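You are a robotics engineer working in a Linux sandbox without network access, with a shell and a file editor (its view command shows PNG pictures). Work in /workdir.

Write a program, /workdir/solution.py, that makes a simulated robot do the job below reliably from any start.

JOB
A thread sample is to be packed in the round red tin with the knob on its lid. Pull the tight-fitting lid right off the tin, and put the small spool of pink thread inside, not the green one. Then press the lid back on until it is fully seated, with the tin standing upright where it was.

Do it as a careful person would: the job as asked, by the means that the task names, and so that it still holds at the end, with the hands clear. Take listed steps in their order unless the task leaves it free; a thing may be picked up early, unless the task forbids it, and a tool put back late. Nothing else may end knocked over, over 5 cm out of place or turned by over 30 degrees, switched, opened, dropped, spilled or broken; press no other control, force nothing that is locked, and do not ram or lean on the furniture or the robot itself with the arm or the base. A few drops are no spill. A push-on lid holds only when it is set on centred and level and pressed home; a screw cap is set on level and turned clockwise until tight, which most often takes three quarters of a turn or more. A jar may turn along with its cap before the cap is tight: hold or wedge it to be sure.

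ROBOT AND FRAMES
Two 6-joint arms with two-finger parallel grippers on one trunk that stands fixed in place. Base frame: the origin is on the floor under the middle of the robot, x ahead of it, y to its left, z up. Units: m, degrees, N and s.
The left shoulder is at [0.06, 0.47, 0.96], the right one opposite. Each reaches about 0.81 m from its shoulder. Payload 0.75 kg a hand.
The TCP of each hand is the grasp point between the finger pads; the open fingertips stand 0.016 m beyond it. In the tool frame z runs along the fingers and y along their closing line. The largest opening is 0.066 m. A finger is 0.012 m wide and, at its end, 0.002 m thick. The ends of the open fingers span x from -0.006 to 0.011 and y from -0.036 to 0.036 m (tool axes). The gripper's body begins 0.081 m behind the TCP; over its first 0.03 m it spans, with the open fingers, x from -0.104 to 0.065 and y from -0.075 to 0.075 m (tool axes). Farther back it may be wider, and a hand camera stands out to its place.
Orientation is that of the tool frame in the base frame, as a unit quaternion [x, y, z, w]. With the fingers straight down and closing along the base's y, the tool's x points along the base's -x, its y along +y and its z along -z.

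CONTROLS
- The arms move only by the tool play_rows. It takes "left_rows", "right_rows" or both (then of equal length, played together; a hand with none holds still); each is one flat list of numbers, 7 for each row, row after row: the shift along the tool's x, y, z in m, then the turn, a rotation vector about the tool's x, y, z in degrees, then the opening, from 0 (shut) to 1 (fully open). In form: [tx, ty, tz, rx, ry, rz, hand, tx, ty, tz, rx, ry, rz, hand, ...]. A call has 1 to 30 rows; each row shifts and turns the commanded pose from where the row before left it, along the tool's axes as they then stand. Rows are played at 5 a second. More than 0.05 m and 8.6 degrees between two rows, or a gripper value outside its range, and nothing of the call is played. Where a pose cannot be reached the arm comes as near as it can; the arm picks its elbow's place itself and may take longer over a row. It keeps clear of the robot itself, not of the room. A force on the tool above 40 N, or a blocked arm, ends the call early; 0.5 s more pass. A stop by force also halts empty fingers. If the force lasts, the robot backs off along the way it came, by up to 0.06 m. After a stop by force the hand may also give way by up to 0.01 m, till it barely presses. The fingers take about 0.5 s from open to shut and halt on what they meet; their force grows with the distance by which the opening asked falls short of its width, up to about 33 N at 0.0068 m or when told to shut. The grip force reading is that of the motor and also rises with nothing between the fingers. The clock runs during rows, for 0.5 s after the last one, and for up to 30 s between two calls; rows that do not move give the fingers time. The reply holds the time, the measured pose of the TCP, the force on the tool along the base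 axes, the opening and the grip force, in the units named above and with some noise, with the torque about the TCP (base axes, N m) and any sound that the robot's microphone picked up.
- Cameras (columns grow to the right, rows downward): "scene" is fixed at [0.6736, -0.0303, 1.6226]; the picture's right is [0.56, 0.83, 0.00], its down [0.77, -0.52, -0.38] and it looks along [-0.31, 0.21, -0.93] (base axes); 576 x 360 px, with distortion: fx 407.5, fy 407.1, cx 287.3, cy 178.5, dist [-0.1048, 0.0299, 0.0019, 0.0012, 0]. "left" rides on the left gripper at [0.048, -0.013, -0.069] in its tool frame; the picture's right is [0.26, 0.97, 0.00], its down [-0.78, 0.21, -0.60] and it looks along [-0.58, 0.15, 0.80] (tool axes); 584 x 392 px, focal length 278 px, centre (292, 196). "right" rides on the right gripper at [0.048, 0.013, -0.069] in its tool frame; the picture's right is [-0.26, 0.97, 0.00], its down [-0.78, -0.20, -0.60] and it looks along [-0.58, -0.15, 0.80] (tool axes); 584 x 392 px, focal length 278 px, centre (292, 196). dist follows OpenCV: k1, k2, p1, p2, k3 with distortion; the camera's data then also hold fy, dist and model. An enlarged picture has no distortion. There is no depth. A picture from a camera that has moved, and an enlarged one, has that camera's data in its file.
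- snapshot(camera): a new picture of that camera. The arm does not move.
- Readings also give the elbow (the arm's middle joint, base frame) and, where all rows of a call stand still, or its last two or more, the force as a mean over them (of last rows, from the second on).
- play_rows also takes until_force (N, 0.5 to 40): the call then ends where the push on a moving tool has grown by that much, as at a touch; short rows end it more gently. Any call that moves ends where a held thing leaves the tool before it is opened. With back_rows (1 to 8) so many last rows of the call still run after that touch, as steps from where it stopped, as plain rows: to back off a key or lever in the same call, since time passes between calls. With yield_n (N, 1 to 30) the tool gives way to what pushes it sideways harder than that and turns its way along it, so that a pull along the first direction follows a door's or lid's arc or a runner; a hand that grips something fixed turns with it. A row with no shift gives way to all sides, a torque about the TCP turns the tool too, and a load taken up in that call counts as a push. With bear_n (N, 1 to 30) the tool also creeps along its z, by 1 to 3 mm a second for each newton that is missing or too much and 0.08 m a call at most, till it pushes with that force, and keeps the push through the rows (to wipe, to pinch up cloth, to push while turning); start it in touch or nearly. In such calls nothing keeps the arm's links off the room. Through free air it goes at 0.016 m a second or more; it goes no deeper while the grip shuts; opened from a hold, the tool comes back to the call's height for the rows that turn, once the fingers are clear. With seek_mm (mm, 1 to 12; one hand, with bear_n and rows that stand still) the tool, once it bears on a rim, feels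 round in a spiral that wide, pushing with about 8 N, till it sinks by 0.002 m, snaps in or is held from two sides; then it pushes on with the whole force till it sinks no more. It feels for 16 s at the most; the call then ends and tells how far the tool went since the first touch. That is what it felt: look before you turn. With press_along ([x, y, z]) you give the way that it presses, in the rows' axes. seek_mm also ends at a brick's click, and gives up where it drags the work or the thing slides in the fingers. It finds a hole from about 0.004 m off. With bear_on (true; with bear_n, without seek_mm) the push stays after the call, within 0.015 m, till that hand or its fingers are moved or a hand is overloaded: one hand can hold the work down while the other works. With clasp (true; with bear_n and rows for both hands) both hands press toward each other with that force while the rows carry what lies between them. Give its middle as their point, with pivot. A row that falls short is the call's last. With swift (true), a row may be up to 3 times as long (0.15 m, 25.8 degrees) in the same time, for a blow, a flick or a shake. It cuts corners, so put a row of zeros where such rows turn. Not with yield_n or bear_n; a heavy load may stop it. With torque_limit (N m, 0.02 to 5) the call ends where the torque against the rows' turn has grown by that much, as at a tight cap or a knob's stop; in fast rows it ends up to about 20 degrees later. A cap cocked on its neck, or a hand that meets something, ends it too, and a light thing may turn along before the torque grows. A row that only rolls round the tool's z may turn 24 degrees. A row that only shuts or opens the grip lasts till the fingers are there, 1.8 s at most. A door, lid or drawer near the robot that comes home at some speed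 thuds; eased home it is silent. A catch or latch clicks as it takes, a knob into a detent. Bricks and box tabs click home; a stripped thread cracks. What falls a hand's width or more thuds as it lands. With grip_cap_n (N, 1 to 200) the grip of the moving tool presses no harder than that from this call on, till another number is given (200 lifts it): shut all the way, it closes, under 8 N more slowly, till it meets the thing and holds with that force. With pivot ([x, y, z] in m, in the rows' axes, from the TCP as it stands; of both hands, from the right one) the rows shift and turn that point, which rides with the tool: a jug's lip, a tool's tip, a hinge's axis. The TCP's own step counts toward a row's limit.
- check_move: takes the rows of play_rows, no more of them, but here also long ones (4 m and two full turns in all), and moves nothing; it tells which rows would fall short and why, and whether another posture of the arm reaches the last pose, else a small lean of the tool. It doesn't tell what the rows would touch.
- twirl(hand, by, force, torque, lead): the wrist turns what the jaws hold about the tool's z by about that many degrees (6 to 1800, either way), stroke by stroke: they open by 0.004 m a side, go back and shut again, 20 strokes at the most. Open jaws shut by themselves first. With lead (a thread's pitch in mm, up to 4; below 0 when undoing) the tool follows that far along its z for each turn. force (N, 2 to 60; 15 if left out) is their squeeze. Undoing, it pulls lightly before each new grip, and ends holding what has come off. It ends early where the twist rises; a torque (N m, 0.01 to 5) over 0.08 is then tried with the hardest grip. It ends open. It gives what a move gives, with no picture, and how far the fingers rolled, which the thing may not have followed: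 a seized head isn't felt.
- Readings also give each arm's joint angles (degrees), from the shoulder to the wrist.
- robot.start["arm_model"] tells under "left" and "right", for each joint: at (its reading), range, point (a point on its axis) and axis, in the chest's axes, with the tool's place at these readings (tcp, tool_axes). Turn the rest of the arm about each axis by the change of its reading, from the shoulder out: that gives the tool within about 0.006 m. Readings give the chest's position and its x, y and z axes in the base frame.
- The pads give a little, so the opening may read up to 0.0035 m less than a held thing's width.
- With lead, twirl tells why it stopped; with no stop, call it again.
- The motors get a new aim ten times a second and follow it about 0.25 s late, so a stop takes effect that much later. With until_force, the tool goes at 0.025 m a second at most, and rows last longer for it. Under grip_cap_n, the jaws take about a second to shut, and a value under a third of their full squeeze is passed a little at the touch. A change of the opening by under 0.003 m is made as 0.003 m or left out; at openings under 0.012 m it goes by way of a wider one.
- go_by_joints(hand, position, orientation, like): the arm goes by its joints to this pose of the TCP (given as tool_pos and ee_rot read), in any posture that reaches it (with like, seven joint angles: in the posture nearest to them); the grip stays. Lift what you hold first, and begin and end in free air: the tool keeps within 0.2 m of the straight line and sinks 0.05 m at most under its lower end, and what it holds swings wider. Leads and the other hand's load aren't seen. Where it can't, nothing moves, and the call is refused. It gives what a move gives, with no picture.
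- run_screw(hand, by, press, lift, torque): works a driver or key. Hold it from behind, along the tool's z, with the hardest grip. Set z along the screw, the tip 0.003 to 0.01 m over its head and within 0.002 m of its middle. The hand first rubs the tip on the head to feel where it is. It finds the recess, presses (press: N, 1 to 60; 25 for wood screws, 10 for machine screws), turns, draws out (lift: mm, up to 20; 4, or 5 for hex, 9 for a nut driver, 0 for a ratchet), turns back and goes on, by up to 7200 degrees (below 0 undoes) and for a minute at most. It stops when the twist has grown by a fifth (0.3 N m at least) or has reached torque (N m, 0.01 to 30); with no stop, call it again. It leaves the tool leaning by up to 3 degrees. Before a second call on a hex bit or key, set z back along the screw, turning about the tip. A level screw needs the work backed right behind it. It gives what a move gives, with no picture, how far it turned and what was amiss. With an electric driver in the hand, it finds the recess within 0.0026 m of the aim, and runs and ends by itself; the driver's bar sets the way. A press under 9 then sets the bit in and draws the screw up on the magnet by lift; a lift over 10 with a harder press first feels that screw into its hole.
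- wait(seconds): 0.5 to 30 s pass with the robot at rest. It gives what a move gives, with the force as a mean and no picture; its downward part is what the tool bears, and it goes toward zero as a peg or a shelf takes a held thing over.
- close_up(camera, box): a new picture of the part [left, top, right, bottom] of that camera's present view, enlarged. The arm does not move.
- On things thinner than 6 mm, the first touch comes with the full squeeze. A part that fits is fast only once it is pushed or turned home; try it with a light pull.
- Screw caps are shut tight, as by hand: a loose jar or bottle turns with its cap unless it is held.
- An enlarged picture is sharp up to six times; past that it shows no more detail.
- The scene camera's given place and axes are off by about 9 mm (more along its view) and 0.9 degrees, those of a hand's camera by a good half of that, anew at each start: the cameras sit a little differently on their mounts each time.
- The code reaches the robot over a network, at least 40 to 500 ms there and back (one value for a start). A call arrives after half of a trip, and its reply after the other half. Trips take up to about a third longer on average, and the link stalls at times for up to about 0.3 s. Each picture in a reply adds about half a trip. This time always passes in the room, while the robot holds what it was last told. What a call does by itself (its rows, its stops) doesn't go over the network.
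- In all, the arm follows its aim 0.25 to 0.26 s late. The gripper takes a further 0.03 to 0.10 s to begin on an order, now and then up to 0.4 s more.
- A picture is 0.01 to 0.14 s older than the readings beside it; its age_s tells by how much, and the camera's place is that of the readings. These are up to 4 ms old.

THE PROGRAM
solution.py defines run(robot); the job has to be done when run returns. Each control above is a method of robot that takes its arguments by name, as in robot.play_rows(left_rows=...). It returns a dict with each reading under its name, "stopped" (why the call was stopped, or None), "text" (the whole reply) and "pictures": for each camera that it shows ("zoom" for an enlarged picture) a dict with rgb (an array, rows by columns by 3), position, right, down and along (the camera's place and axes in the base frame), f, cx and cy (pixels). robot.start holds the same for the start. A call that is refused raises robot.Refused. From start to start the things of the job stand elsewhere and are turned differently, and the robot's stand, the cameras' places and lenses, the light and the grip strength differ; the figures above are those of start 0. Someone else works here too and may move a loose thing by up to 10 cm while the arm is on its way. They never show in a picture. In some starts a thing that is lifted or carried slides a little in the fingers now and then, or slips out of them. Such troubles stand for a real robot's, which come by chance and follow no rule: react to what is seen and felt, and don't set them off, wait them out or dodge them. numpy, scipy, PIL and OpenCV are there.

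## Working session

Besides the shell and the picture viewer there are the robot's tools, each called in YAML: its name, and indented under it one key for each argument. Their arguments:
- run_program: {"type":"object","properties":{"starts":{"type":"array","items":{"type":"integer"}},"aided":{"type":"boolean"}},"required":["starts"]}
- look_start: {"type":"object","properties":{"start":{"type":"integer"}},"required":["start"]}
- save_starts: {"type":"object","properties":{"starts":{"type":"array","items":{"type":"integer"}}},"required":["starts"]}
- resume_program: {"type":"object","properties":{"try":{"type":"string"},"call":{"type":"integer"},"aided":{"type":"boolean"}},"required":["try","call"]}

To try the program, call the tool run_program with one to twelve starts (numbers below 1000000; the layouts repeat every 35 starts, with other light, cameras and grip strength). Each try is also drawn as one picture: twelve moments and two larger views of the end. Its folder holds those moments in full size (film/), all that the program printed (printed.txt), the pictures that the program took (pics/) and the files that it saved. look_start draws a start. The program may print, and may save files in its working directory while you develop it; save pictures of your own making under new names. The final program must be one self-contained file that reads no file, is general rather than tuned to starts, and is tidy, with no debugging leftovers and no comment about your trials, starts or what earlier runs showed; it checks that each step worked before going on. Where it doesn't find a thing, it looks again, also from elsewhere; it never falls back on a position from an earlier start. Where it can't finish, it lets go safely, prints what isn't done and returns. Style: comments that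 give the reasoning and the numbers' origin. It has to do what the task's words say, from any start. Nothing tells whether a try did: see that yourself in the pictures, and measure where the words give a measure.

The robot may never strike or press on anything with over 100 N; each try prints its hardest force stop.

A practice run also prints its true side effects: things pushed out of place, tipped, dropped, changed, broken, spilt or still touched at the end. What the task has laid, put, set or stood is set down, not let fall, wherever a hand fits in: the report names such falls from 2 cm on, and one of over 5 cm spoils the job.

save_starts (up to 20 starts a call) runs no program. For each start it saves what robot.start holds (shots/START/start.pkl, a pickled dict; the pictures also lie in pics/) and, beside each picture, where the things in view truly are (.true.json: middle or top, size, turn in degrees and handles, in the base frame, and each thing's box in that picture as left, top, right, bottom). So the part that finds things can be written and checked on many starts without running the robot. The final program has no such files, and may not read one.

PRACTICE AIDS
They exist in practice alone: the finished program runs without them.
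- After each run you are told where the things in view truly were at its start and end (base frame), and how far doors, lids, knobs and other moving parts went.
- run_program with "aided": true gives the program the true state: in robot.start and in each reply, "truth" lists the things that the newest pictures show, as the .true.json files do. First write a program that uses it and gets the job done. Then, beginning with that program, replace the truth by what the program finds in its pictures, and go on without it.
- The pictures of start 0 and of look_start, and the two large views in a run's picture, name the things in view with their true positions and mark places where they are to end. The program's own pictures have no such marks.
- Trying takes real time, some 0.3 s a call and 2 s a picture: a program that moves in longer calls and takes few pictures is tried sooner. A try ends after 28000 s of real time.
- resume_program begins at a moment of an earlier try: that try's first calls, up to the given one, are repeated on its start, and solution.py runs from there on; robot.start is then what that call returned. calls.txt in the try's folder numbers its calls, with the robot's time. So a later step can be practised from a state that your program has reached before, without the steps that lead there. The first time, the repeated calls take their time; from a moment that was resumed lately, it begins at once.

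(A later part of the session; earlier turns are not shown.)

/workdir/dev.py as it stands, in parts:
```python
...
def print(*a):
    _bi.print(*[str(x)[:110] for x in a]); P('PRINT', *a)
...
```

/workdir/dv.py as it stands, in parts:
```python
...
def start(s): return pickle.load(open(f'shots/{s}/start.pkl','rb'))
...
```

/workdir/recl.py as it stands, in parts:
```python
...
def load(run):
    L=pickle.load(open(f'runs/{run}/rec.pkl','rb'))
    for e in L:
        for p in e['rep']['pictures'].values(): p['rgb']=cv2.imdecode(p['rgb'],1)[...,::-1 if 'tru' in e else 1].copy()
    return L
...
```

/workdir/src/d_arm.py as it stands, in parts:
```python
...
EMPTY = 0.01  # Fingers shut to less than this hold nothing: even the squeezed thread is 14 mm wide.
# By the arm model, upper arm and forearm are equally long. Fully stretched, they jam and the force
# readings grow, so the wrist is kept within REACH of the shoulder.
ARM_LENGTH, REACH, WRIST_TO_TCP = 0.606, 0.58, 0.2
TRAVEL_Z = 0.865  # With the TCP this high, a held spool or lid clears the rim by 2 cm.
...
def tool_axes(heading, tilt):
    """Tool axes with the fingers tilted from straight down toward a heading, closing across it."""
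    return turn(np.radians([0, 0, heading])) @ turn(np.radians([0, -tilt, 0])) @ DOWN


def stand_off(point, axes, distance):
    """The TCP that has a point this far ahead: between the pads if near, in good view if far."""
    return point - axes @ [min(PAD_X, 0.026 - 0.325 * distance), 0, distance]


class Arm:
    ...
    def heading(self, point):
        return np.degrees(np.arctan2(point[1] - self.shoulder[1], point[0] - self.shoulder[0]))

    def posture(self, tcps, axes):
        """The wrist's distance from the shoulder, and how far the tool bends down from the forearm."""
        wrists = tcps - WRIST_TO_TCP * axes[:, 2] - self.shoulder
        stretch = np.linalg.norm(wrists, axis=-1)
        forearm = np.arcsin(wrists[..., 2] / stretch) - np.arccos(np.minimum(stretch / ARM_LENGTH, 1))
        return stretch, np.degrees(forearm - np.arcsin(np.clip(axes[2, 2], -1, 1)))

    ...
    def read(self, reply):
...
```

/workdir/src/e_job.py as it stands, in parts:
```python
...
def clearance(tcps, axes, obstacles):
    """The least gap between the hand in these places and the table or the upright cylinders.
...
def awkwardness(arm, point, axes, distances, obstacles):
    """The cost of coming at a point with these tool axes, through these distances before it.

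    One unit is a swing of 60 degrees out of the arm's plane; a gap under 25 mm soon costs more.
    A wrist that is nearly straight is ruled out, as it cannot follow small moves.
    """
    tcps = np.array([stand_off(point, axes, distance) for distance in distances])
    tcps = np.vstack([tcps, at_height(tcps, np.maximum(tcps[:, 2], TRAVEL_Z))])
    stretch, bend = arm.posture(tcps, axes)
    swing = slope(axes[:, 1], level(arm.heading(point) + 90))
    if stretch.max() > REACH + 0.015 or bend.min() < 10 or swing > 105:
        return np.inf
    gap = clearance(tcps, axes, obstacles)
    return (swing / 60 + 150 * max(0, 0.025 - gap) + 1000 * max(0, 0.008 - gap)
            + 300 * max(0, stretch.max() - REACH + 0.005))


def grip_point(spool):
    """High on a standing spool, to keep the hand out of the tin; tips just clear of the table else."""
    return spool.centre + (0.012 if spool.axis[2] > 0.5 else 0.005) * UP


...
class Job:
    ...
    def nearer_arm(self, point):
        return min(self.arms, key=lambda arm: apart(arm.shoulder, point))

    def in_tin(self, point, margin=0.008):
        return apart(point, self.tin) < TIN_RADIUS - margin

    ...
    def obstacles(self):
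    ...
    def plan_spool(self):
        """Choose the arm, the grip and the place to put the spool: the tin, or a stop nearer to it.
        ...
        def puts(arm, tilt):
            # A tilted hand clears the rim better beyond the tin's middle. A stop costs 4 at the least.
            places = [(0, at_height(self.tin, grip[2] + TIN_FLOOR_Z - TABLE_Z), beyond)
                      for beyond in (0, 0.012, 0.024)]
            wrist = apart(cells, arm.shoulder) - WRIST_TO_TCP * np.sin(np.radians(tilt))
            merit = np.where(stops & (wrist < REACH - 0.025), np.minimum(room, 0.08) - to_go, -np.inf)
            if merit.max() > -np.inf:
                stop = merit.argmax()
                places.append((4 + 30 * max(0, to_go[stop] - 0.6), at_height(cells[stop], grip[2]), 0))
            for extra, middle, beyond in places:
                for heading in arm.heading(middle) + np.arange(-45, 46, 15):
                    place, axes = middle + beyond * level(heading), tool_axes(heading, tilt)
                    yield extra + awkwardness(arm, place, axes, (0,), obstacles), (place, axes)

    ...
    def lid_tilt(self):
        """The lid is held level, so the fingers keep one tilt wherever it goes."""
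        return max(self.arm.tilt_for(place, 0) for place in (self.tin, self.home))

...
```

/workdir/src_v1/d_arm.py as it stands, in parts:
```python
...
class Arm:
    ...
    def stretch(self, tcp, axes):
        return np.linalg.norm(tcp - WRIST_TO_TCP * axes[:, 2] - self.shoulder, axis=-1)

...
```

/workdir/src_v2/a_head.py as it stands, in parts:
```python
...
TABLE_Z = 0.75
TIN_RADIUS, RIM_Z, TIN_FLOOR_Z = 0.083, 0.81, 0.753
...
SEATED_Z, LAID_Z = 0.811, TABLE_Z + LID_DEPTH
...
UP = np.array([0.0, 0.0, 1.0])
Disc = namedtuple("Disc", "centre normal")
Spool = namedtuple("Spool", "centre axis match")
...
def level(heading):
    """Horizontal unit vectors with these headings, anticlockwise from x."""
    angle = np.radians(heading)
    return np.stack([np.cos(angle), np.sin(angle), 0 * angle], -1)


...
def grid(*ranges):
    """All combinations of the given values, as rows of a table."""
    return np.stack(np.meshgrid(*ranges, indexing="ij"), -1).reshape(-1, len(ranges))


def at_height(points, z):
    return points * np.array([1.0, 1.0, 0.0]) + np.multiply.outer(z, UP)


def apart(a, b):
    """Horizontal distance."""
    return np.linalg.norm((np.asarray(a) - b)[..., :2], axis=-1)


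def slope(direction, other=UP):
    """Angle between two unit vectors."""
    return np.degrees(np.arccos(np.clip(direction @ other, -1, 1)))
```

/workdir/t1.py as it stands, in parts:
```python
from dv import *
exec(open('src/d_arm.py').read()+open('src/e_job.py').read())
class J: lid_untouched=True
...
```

```bash
cd /workdir && cp -r src src_v3 && python - <<'E'
p='src/d_arm.py'; s=open(p).read()
s=s.replace('''# By the arm model, upper arm and forearm are equally long. Fully stretched, they jam and the force
# readings grow, so the wrist is kept within REACH of the shoulder.
ARM_LENGTH, REACH, WRIST_TO_TCP = 0.606, 0.58, 0.2''','''# By the arm model, upper arm and forearm are equally long. As they straighten, the friction in the
# force reading grows: to about 32 N with the wrist REACH from the shoulder, and 40 N stops the arm.
ARM_LENGTH, REACH, WRIST_TO_TCP = 0.606, 0.56, 0.2''')
open(p,'w').write(s)
p='src/e_job.py'; s=open(p).read()
s=s.replace("stretch.max() > REACH + 0.015","stretch.max() > REACH + 0.03")
s=s.replace("+ 300 * max(0, stretch.max() - REACH + 0.005))","+ 200 * max(0, stretch.max() - REACH))")
s=s.replace("(wrist < REACH - 0.025)","(wrist < REACH - 0.005)")
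open(p,'w').write(s)
E
cat > t9.py <<'E'
import pickle,sys,json
from multiprocessing import Pool
exec(''.join(open(f'{sys.argv[1]}/{f}').read() for f in('a_head.py','b_vision.py','c_spool.py','d_arm.py','e_job.py')))
def truth(s):
    A={}
    for c in('scene','left','right'):
        for t in json.load(open(f'shots/{s}/pics/000_{c}.true.json'))['things']: A[(t['name'],tuple(t['centre']))]=t
    tin=[np.array(k[1]) for k in A if k[0] in('trimmings tin','lid')][0]
    sp=[np.array(k[1]) for k in A if k[0]=='thread spool' and abs(k[1][1]-tin[1]+.35)+abs(k[1][0]-tin[0])>.005]
    return tin,sp[0] if sp else None
class R: pass
r=R(); r.start=pickle.load(open('shots/29/start.pkl','rb')); j=Job(r)
def ft():
    cells=grid(j.tin[0]+np.arange(-.16,.25,.005),np.arange(-.8,.8,.005),[TABLE_Z])
    room=np.minimum(cells[:,0]-j.tin[0]+.125,j.tin[0]+.15-cells[:,0])
    for t in j.obstacles(): room=np.minimum(room,apart(cells,t.centre)-t.radius)
    return cells,room
j.free_table=ft
def go(s):
    rng=np.random.default_rng(s); tin,sp=truth(s); out=[]
    if sp is None: return out
    j.tin=j.home=at_height(tin,RIM_Z); j.arm=j.nearer_arm(tin); j.lid_aside=True; j.green=tin+[0,-.35,0]
    j.lid=Disc(at_height(tin+([-.02,.22,0] if j.arm.name=='left' else [.02,-.48,0]),LAID_Z),UP)
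    for k in range(13):
        p=sp+(k>0)*rng.uniform(.05,.1)*level(rng.uniform(0,360))
        if k and(apart(p,tin)<.105 or apart(p,j.green)<.04 or not -.11<p[0]-tin[0]<.14 or apart(p,j.lid.centre)<.11): continue
        txt='';worst=0;gap=1;ok=False; q=p
        for n in range(4):
            j.spool=Spool(at_height(q,.7715),UP,1)
            try: pl=j.plan_spool()
            except Setback: txt+='X';break
            g=grip_point(j.spool)
            for pt,ax,ds in((g,pl.pick_axes,(0,.035,.07,.12)),(pl.place,pl.place_axes,(0,))):
                T=np.array([stand_off(pt,ax,d) for d in ds]);T=np.vstack([T,at_height(T,np.maximum(T[:,2],TRAVEL_Z))])
                worst=max(worst,pl.arm.posture(T,ax)[0].max()); gap=min(gap,clearance(T,ax,j.obstacles()))
            txt+=f'{pl.arm.name[0]}{slope(-pl.pick_axes[:,2]):.0f}'
            if j.in_tin(pl.place): ok=True;break
            q=pl.place
        out.append((s,k,ok,n,worst,gap,txt,j.lid_tilt(),(p-tin)[:2].round(3)))
    return out
with Pool(4) as P: O=sum(P.map(go,range(35)),[])
print(len(O),'fail',[(o[0],o[6],o[8]) for o in O if not o[2]],'relays',np.bincount([o[3] for o in O]))
print('stretch',np.percentile([o[4] for o in O],[50,75,90,97,100]).round(3),'gap',np.percentile([o[5] for o in O],[0,3,10,25,50]).round(4))
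print(' '.join(f'{o[0]}:{o[6]}/L{o[7]}' for o in O if o[1]==0))
E
OMP_NUM_THREADS=1 python t9.py src_v3; OMP_NUM_THREADS=1 python t9.py src
```

```text
313 fail [] relays [219  94]
stretch [0.567 0.573 0.576 0.583 0.594] gap [-0.0024  0.0081  0.0117  0.0147  0.0239]
0:r20l15/L0 1:l25/L0 2:r15/L5 3:l15/L0 4:l15/L0 5:r30/L5 6:r15l25/L0 7:l25/L0 8:r15/L5 9:r15/L0 10:r30/L5 11:r15l15/L0 12:r30/L10 13:r15l20/L0 14:r15l15/L0 15:r25/L0 16:r15l30/L10 17:r15l5/L0 18:r15/L5 19:l15/L0 20:r15l25/L5 21:r15/L0 22:l15/L0 23:r30/L5 24:l15/L0 25:l25/L0 26:r15/L5 27:l15/L0 28:l20/L0 29:l20/L0 30:l15/L0 31:l10/L0 32:l15/L0 33:r35l5/L0 34:l15/L0
313 fail [(33, 'X', array([ 0.1  , -0.159]))] relays [201 112]
stretch [0.558 0.561 0.569 0.571 0.585] gap [-0.0028  0.0079  0.0117  0.0131  0.0233]
0:r25l15/L0 1:l30/L0 2:r20/L10 3:l15/L0 4:l20/L0 5:r30/L10 6:r20l30/L10 7:l25/L0 8:r15/L10 9:r15/L0 10:r30/L15 11:r20l15/L0 12:r30/L15 13:r20l25/L5 14:r15l20/L0 15:r15l25/L0 16:r15l30/L15 17:r15l5/L0 18:r15/L10 19:l20/L0 20:r15l30/L10 21:r15/L5 22:l15/L0 23:r15r30/L10 24:l15/L0 25:l25/L0 26:r20/L10 27:l15/L0 28:l20/L0 29:l20/L5 30:l15/L0 31:l10/L0 32:l15/L0 33:r40l20/L0 34:l15/L0
```

```bash
cd /workdir && cat > t6.py <<'E'
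import pickle,sys
exec(''.join(open(f'src/{f}').read() for f in('a_head.py','b_vision.py','c_spool.py','d_arm.py','e_job.py')))
class R: pass
r=R(); r.start=pickle.load(open('shots/29/start.pkl','rb')); j=Job(r)
j.tin=np.array([.505,.188,.81]); grip=np.array([.605,.029,.7835]); ob=j.obstacles(); arm=j.arms[0]
for t in range(30,56,5):
    ax=tool_axes(arm.heading(grip),t); tcps=np.array([stand_off(grip,ax,d) for d in (0,.035,.07,.12)]); T=np.vstack([tcps, at_height(tcps, np.maximum(tcps[:, 2], TRAVEL_Z))])
    st,b=arm.posture(T,ax); print(t,round(st.max(),3),round(b.min()),round(clearance(T,ax,ob),4),round(awkwardness(arm,grip,ax,(0,.035,.07,.12),ob),1))
E
python t6.py
```

```text
30 0.609 43 0.0133 inf
35 0.594 32 0.0049 inf
40 0.578 21 -0.0033 19.2
45 0.564 10 -0.0049 18.3
50 0.552 0 -0.0058 inf
55 0.543 -10 -0.0121 inf
```

```bash
cd /workdir; ls; diff -r src src_v3; cat mk.sh; wc -l src/*
```

```text
chk.py
cmp.sh
dev.py
dv.py
e1.py
e2.py
e3.py
e4.py
e5.py
e6.py
exp1.py
exp2.py
fing.py
fit1.py
inj.sh
kin.py
lib0.py
lib1.py
mk.sh
mont.py
mount.pkl
moved.py
off.pkl
pics
plot.py
rec.py
recl.py
runs
shots
slide.py
solution.py
src
src_v1
src_v2
src_v3
start0
summ.sh
summary.py
t.py
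t1.py
t2.py
t3.py
t4.py
t5.py
t6.py
t7.py
t8.py
t9.py
diff -r src/d_arm.py src_v3/d_arm.py
11,13c11,13
< # By the arm model, upper arm and forearm are equally long. As they straighten, the friction in the
< # force reading grows: to about 32 N with the wrist REACH from the shoulder, and 40 N stops the arm.
< ARM_LENGTH, REACH, WRIST_TO_TCP = 0.606, 0.56, 0.2
---
> # By the arm model, upper arm and forearm are equally long. Fully stretched, they jam and the force
> # readings grow, so the wrist is kept within REACH of the shoulder.
> ARM_LENGTH, REACH, WRIST_TO_TCP = 0.606, 0.58, 0.2
diff -r src/e_job.py src_v3/e_job.py
50c50
<     if stretch.max() > REACH + 0.03 or bend.min() < 10 or swing > 105:
---
>     if stretch.max() > REACH + 0.015 or bend.min() < 10 or swing > 105:
54c54
<             + 200 * max(0, stretch.max() - REACH))
---
>             + 300 * max(0, stretch.max() - REACH + 0.005))
319c319
<             merit = np.where(stops & (wrist < REACH - 0.005), np.minimum(room, 0.08) - to_go, -np.inf)
---
>             merit = np.where(stops & (wrist < REACH - 0.025), np.minimum(room, 0.08) - to_go, -np.inf)
#!/bin/sh
# mk.sh dev | final
cd /workdir
cat src/[a-e]_*.py > solution.py
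[ "$1" = final ] || cat dev.py >> solution.py
python -c "import ast;ast.parse(open('solution.py').read())"
   83 src/a_head.py
  205 src/b_vision.py
   98 src/c_spool.py
  283 src/d_arm.py
  568 src/e_job.py
 1237 total
```

```bash
cd /workdir; cat src/a_head.py src/d_arm.py
```

```text
"""Open the red tin, put the pink spool into it and press the lid back on.

The arm nearer to the tin pulls the lid off by its knob and lays it on a free part of the table.
The spool is carried into the tin, by way of a stop on the table where no one arm reaches both.
Then the lid is hooked over the rim, pressed home and checked. The hand cameras place each thing
anew at every stage of an approach. After a setback the hands are emptied, and the job goes on
from a fresh look.

Lengths are in m and angles in degrees, but joint angles and rotation vectors are in radians.
"""
from collections import namedtuple
from contextlib import suppress
from itertools import chain

import cv2
import numpy as np
from scipy.ndimage import distance_transform_edt, map_coordinates
from scipy.optimize import least_squares
from scipy.spatial.transform import Rotation

# Sizes, as measured on the things. There is no depth camera, so they give the pictures their scale.
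TABLE_Z = 0.75
TIN_RADIUS, RIM_Z, TIN_FLOOR_Z = 0.083, 0.81, 0.753
# The lid's place is the middle of the circle that outlines its top. Its mouth lies LID_DEPTH lower.
LID_RADIUS, LID_DEPTH = 0.085, 0.015
SEATED_Z, LAID_Z = 0.811, TABLE_Z + LID_DEPTH
KNOB_RADIUS, KNOB_HALF_HEIGHT, KNOB_RISE = 0.010, 0.006, 0.014
SPOOL_RADIUS, SPOOL_LENGTH = 0.014, 0.043
THREAD_RADIUS, THREAD_LENGTH = 0.0122, 0.032

UP = np.array([0.0, 0.0, 1.0])

Disc = namedtuple("Disc", "centre normal")
Spool = namedtuple("Spool", "centre axis match")


# ---------------------------------------------------------------------------------------- Geometry

def turn(vector):
    """Rotation matrix of a rotation vector."""
    return Rotation.from_rotvec(vector).as_matrix()


def turn_between(a, b):
    """The shortest rotation that takes the unit vector a to b."""
    axis = np.cross(a, b)
    sine = np.linalg.norm(axis)
    return turn(axis * np.arctan2(sine, a @ b) / max(sine, 1e-12))


def unit(v):
    return v / np.linalg.norm(v, axis=-1, keepdims=True)


def level(heading):
    """Horizontal unit vectors with these headings, anticlockwise from x."""
    angle = np.radians(heading)
    return np.stack([np.cos(angle), np.sin(angle), 0 * angle], -1)


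def ring(count):
    return level(np.linspace(0, 360, count, endpoint=False))


def grid(*ranges):
    """All combinations of the given values, as rows of a table."""
    return np.stack(np.meshgrid(*ranges, indexing="ij"), -1).reshape(-1, len(ranges))


def at_height(points, z):
    return points * np.array([1.0, 1.0, 0.0]) + np.multiply.outer(z, UP)


def apart(a, b):
    """Horizontal distance."""
    return np.linalg.norm((np.asarray(a) - b)[..., :2], axis=-1)


def slope(direction, other=UP):
    """Angle between two unit vectors."""
    return np.degrees(np.arccos(np.clip(direction @ other, -1, 1)))


# -------------------------------------------------------------------------------------------- Arms

class Setback(Exception):
    """A step did not work. The job goes on from a fresh look."""


JOINTS = [0, 1, 3, 4, 5, 6]  # Of the seven readings, the third is no joint and stays at zero.
DOWN = np.diag([-1.0, 1.0, -1.0])  # Tool axes with the fingers down, closing along the base's y.
PAD_X = 0.004  # The middle of the pads, along the tool's x.
EMPTY = 0.01  # Fingers shut to less than this hold nothing: even the squeezed thread is 14 mm wide.
# By the arm model, upper arm and forearm are equally long. As they straighten, the friction in the
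# force reading grows: to about 32 N with the wrist REACH from the shoulder, and 40 N stops the arm.
ARM_LENGTH, REACH, WRIST_TO_TCP = 0.606, 0.56, 0.2
TRAVEL_Z = 0.865  # With the TCP this high, a held spool or lid clears the rim by 2 cm.
# Friction and sag leave each joint short of its command. This is by how much the command has to
# lead a joint that turns forward (first row) or backward, read off as command minus reading.
# It changes with posture and load, so each arm learns it on the way, within LEAD_RANGE.
LEAD = np.radians([[0.12, -0.2, -0.12, 0.2, 0.2, 0.15], [-0.12, -2.5, -0.85, -0.2, -0.2, -0.2]])
LEAD_RANGE = np.radians([0.2, 1.3, 0.7, 0.2, 0.4, 0.2])


def tool_axes(heading, tilt):
    """Tool axes with the fingers tilted from straight down toward a heading, closing across it."""
    return turn(np.radians([0, 0, heading])) @ turn(np.radians([0, -tilt, 0])) @ DOWN


def stand_off(point, axes, distance):
    """The TCP that has a point this far ahead: between the pads if near, in good view if far."""
    return point - axes @ [min(PAD_X, 0.026 - 0.325 * distance), 0, distance]


class Arm:
    """One arm with its gripper and camera. tcp and axes are its corrected pose."""

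    def __init__(self, robot, name):
        self.robot, self.name = robot, name
        model, chest = robot.start["arm_model"][name], np.array(robot.start["chest position"])
        self.zero = np.radians(model["at"])[JOINTS]
        self.limits = np.radians(model["range"])[JOINTS].T
        self.points = np.array(model["point"])[JOINTS] + chest
        self.pivots = unit(np.array(model["axis"], float)[JOINTS])
        self.zero_tcp = np.array(model["tcp"]) + chest
        self.zero_axes = Rotation.from_matrix(np.array(model["tool_axes"]).T).as_matrix()
        self.shoulder = self.points[1]
        self.lead = LEAD.copy()
        self.lean, self.bias = np.eye(3), np.zeros(3)  # From the pose as read to the true one.
        self.camera_offset = self.white = None
        self.opening, self.parked = 1.0, False
        self.taken_from = None  # While something is held: the pose in which it was taken.
        self.latched = False  # Whether the lid's last sound was that of snapping home.
        self.adrift = True  # Whether command may differ from what the robot holds as commanded.
        self.read(robot.start)
        self.command = self.joints
        self.look(robot.start)

    # Kinematics

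    def forward(self, joints):
        """TCP, tool axes and Jacobian at these joint angles."""
        axes, shift, points, pivots = np.eye(3), np.zeros(3), [], []
        parts = turn(self.pivots * (joints - self.zero)[:, None])
        for point, pivot, part in zip(self.points, self.pivots, parts):
            points.append(axes @ point + shift)
            pivots.append(axes @ pivot)
            shift, axes = shift + axes @ (point - part @ point), axes @ part
        tcp = axes @ self.zero_tcp + shift
        return tcp, axes @ self.zero_axes, np.hstack([np.cross(pivots, tcp - points), pivots]).T

    def inverse(self, tcp, axes, joints):
        """The joint angles for a pose, by damped Newton steps from the given ones."""
        for _ in range(60):
            at, turned, jacobian = self.forward(joints)
            error = np.r_[tcp - at, Rotation.from_matrix(axes @ turned.T).as_rotvec()]
            if np.abs(error).max() < 1e-5:
                return joints
            step = jacobian.T @ np.linalg.solve(jacobian @ jacobian.T + 1e-5 * np.eye(6), error)
            joints = np.clip(joints + step * min(1, 0.3 / np.abs(step).max()), *self.limits)
        raise Setback(f"the {self.name} arm cannot reach its goal")

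    def heading(self, point):
        return np.degrees(np.arctan2(point[1] - self.shoulder[1], point[0] - self.shoulder[0]))

    def posture(self, tcps, axes):
        """The wrist's distance from the shoulder, and how far the tool bends down from the forearm."""
        wrists = tcps - WRIST_TO_TCP * axes[:, 2] - self.shoulder
        stretch = np.linalg.norm(wrists, axis=-1)
        forearm = np.arcsin(wrists[..., 2] / stretch) - np.arccos(np.minimum(stretch / ARM_LENGTH, 1))
        return stretch, np.degrees(forearm - np.arcsin(np.clip(axes[2, 2], -1, 1)))

    def tilt_for(self, point, distance, least=0):
        """The least tilt of the fingers, away from the shoulder, that reaches so far before a point."""
        for tilt in range(least, 61, 5):
            axes = tool_axes(self.heading(point), tilt)
            tcp = stand_off(point, axes, distance)
            if self.posture(at_height(tcp, max(tcp[2], TRAVEL_Z)), axes)[0] < REACH:
                return tilt
        raise Setback(f"the {self.name} arm cannot reach its goal")

    # Sensing

    def lean_at(self, tcp):
        """The error of the read orientation. It stems from the joints, so it swings with the arm."""
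        heading = turn(np.radians([0, 0, self.heading(tcp)]))
        return heading @ self.lean @ heading.T

    def correct(self, seen, height):
        """Correct the readings by a disc that is known to lie level at that height; return it so."""
        upright = turn_between(seen.normal, UP)
        centre = self.tcp + upright @ (seen.centre - self.tcp)
        heading = turn(np.radians([0, 0, self.heading(self.tcp)]))
        self.lean = heading.T @ upright @ heading @ self.lean
        self.shift((height - centre[2]) * UP)
        return Disc(at_height(centre, height), UP)

    def shift(self, by):
        self.bias = self.bias + by
        self.read(self.reply)

    def read(self, reply):
        self.reply = reply
        tcp = np.array(reply[self.name + "_tool_pos"])
        axes = Rotation.from_quat(reply[self.name + "_ee_rot"]).as_matrix()
        self.tcp = tcp + self.bias
        self.axes = self.lean_at(self.tcp) @ axes
        self.width = reply[self.name + "_gripper_width"]
        self.joints = self.inverse(tcp, axes, np.radians(reply[self.name + "_joint angles"])[JOINTS])
        heard = str(reply.get("heard", ""))
        if "snap" in heard or "pop" in heard:
            self.latched = heard.rfind("snap") > heard.rfind("pop")

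    def look(self, reply=None):
        """The hand camera's view, from its corrected pose and with the fingers masked."""
        picture = (reply or self.robot.snapshot(camera=self.name))["pictures"][self.name]
        view = View(picture, self.white)
        self.white = view.white  # From close by, the table is no longer the bulk of the picture.
        lean = self.lean_at(self.tcp)
        view.origin = self.tcp + lean @ (view.origin + self.bias - self.tcp)
        view.axes = lean @ view.axes
        if self.camera_offset is None and self.width > 0.06:
            self.camera_offset = find_camera_offset(view, self.tcp, self.axes, self.width)
        if self.camera_offset is not None:
            view.origin = view.origin + self.axes @ self.camera_offset
        for finger in finger_outlines(self.width):
            view.hide(self.tcp + finger @ self.axes.T)
        return view

    # Moving

    def play(self, commands, **options):
        """Command these joint angles in turn, as rows within the limits of play_rows."""
        rows, waiting, last = [], list(commands), self.command
        tcp, axes, _ = self.forward(last)
        while waiting:
            to, turned, _ = self.forward(waiting[0])
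            spin = Rotation.from_matrix(axes.T @ turned).as_rotvec(degrees=True)
            if np.linalg.norm(to - tcp) > 0.045 or np.linalg.norm(spin) > 8:
                waiting.insert(0, (last + waiting[0]) / 2)
                continue
            rows.append([*(axes.T @ (to - tcp)), *spin, self.opening])
            tcp, axes, last = to, turned, waiting.pop(0)
        self.command = last
        for first in range(0, len(rows), 30):
            options[self.name + "_rows"] = np.ravel(rows[first:first + 30]).tolist()
            reply = self.robot.play_rows(**options)
            self.read(reply)
            if reply["stopped"] or "out of reach" in reply["text"]:
                self.command, self.adrift = self.joints, True
                raise Setback(reply["stopped"] or f"the {self.name} arm fell short of its goal")
            if self.taken_from is not None and self.width < EMPTY:
                raise Setback(f"the {self.name} hand has lost what it held")

    def anchor(self, tcp, axes):
        """Go to a pose as it is read, by the one call that names it outright; command is then sure."""
        self.read(self.robot.go_by_joints(
            hand=self.name, position=tcp.tolist(),
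            orientation=Rotation.from_matrix(axes).as_quat().tolist(),
            like=self.reply[self.name + "_joint angles"]))
        self.command, self.adrift = self.inverse(tcp, axes, self.joints), False

    def move(self, tcp, axes, step=0.02, free=True):
        """Go straight to a pose, by up to step a row; return by how much the TCP missed it.

        Each joint is led past its friction in the way that it turns. The move begins and ends
        slowly, so that nothing overshoots. Only moves through free air teach the lead.
        """
        self.parked = False
        spin = Rotation.from_matrix(axes @ self.axes.T).as_rotvec()
        length = max(np.linalg.norm(tcp - self.tcp), 0.17 * np.linalg.norm(spin), 1e-6)
        joints = turned_at = self.joints
        lead, sense, run = self.command - joints, np.zeros(6), np.zeros(6)
        done, commands = 0.0, []
        while done < length:
            done += min(step, 0.004 + done, max(0.0025, (length - done) / 2))
            share = min(1, done / length)
            point = self.tcp + share * (tcp - self.tcp)
            to_read = self.lean_at(point).T @ turn(share * spin) @ self.axes
            before, joints = joints, self.inverse(point - self.bias, to_read, joints)
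            # A joint counts as turning after 0.08 degrees, just over the readings' noise.
            moving = np.abs(joints - turned_at) > np.radians(0.08)
            now = np.where(moving, np.sign(joints - turned_at), sense)
            run = np.where(now == sense, run, 0) + np.abs(joints - before)
            sense, turned_at = now, np.where(moving, joints, turned_at)
            lead = np.select([sense > 0, sense < 0], self.lead, lead)
            commands += [joints + lead] if commands else [before + lead, joints + lead]
        self.play(commands + commands[-1:])
        if free and not self.adrift:
            ran = np.array([sense > 0, sense < 0]) & (run > np.radians(0.25))
            self.lead += 0.5 * ran * (self.command - self.joints - self.lead)
            self.lead = np.clip(self.lead, LEAD - LEAD_RANGE, LEAD + LEAD_RANGE)
        return np.linalg.norm(self.tcp - tcp)

    def rise(self, height=TRAVEL_Z):
        """Go straight up to that height, if lower. The soft shoulder may need a second go."""
        tcp, axes = at_height(self.tcp, height), self.axes
        for _ in range(2):
            if self.tcp[2] < height - 0.006:
                self.move(tcp, axes, 0.012)
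        if self.adrift:
            self.anchor(*self.forward(self.command)[:2])

    def travel(self, tcp, axes, step=0.025):
        """Go to a pose by way of the free air over the things."""
        self.rise()
        self.move(at_height(tcp, max(tcp[2], TRAVEL_Z)), axes, step)
        if tcp[2] < TRAVEL_Z - 0.005:
            self.move(tcp, axes)

    def lower(self, tcp, axes):
        """Go down over tcp till what is held bears on something; return how far above tcp that is.

        Friction swamps the force reading, so the touch is told by the hand lagging behind its aim
        and sinking no more. The arm gives about 1 mm a newton: steps of 5 mm press with 5 to 10 N.
        """
        aim = height = self.tcp[2] - tcp[2]
        while aim > -0.03:
            aim -= 0.005 if height - aim > 0.004 else np.clip(aim - 0.008, 0.005, 0.02)
            self.move(tcp + aim * UP, axes, 0.008, free=False)
            before, height = height, self.tcp[2] - tcp[2]
            if height - aim > 0.004 and before - height < 0.002:
                break
        return height

    def unloaded(self):
        """The command nearest to the present one that friction alone withstands."""
        return self.joints + np.clip(self.command - self.joints, self.lead[1], self.lead[0])

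    def press(self, force):
        """Bear straight down with that force (N) for 2 s. The push stays after the call."""
        self.play([self.command] * 10, bear_n=force, press_along=(-UP @ self.axes).tolist())
        self.command, self.adrift = self.unloaded(), True

    def jaws(self, opening, **options):
        self.opening = opening
        self.play([self.command] * 3, **options)

    def take(self, least, most):
        """Shut the fingers, and make sure that they halt on something of the right width."""
        self.jaws(0.0, grip_cap_n=12)  # They meet the thing gently,
        self.jaws(0.0, grip_cap_n=200)  # and then hold it with all their force.
        if not least < self.width < most:
            raise Setback(f"the fingers shut to {self.width:.4f} m, so the grip missed")
        self.taken_from = self.tcp, self.axes

    def let_go(self, opening):
        """Stop pushing, open only so far as to come free, and open fully once above the things."""
        self.taken_from = None
        self.play([self.unloaded()])
        self.jaws(opening)
        self.rise()
        self.jaws(1.0)

    def park(self):
        """Wait ahead of the own shoulder, out of the way of the other arm and the scene camera."""
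        if self.parked:
            return
        tcp = self.shoulder * [1, 1.1, 1] + [0.21, 0, 0.07]
        if self.tcp[2] < 0.95:  # go_by_joints may sink by 0.05 m, so it has to begin well up.
            self.rise()
            self.move(at_height(0.7 * self.tcp + 0.3 * tcp, 0.96), self.axes, 0.025)
        self.anchor(tcp, DOWN)
        self.parked = True
```

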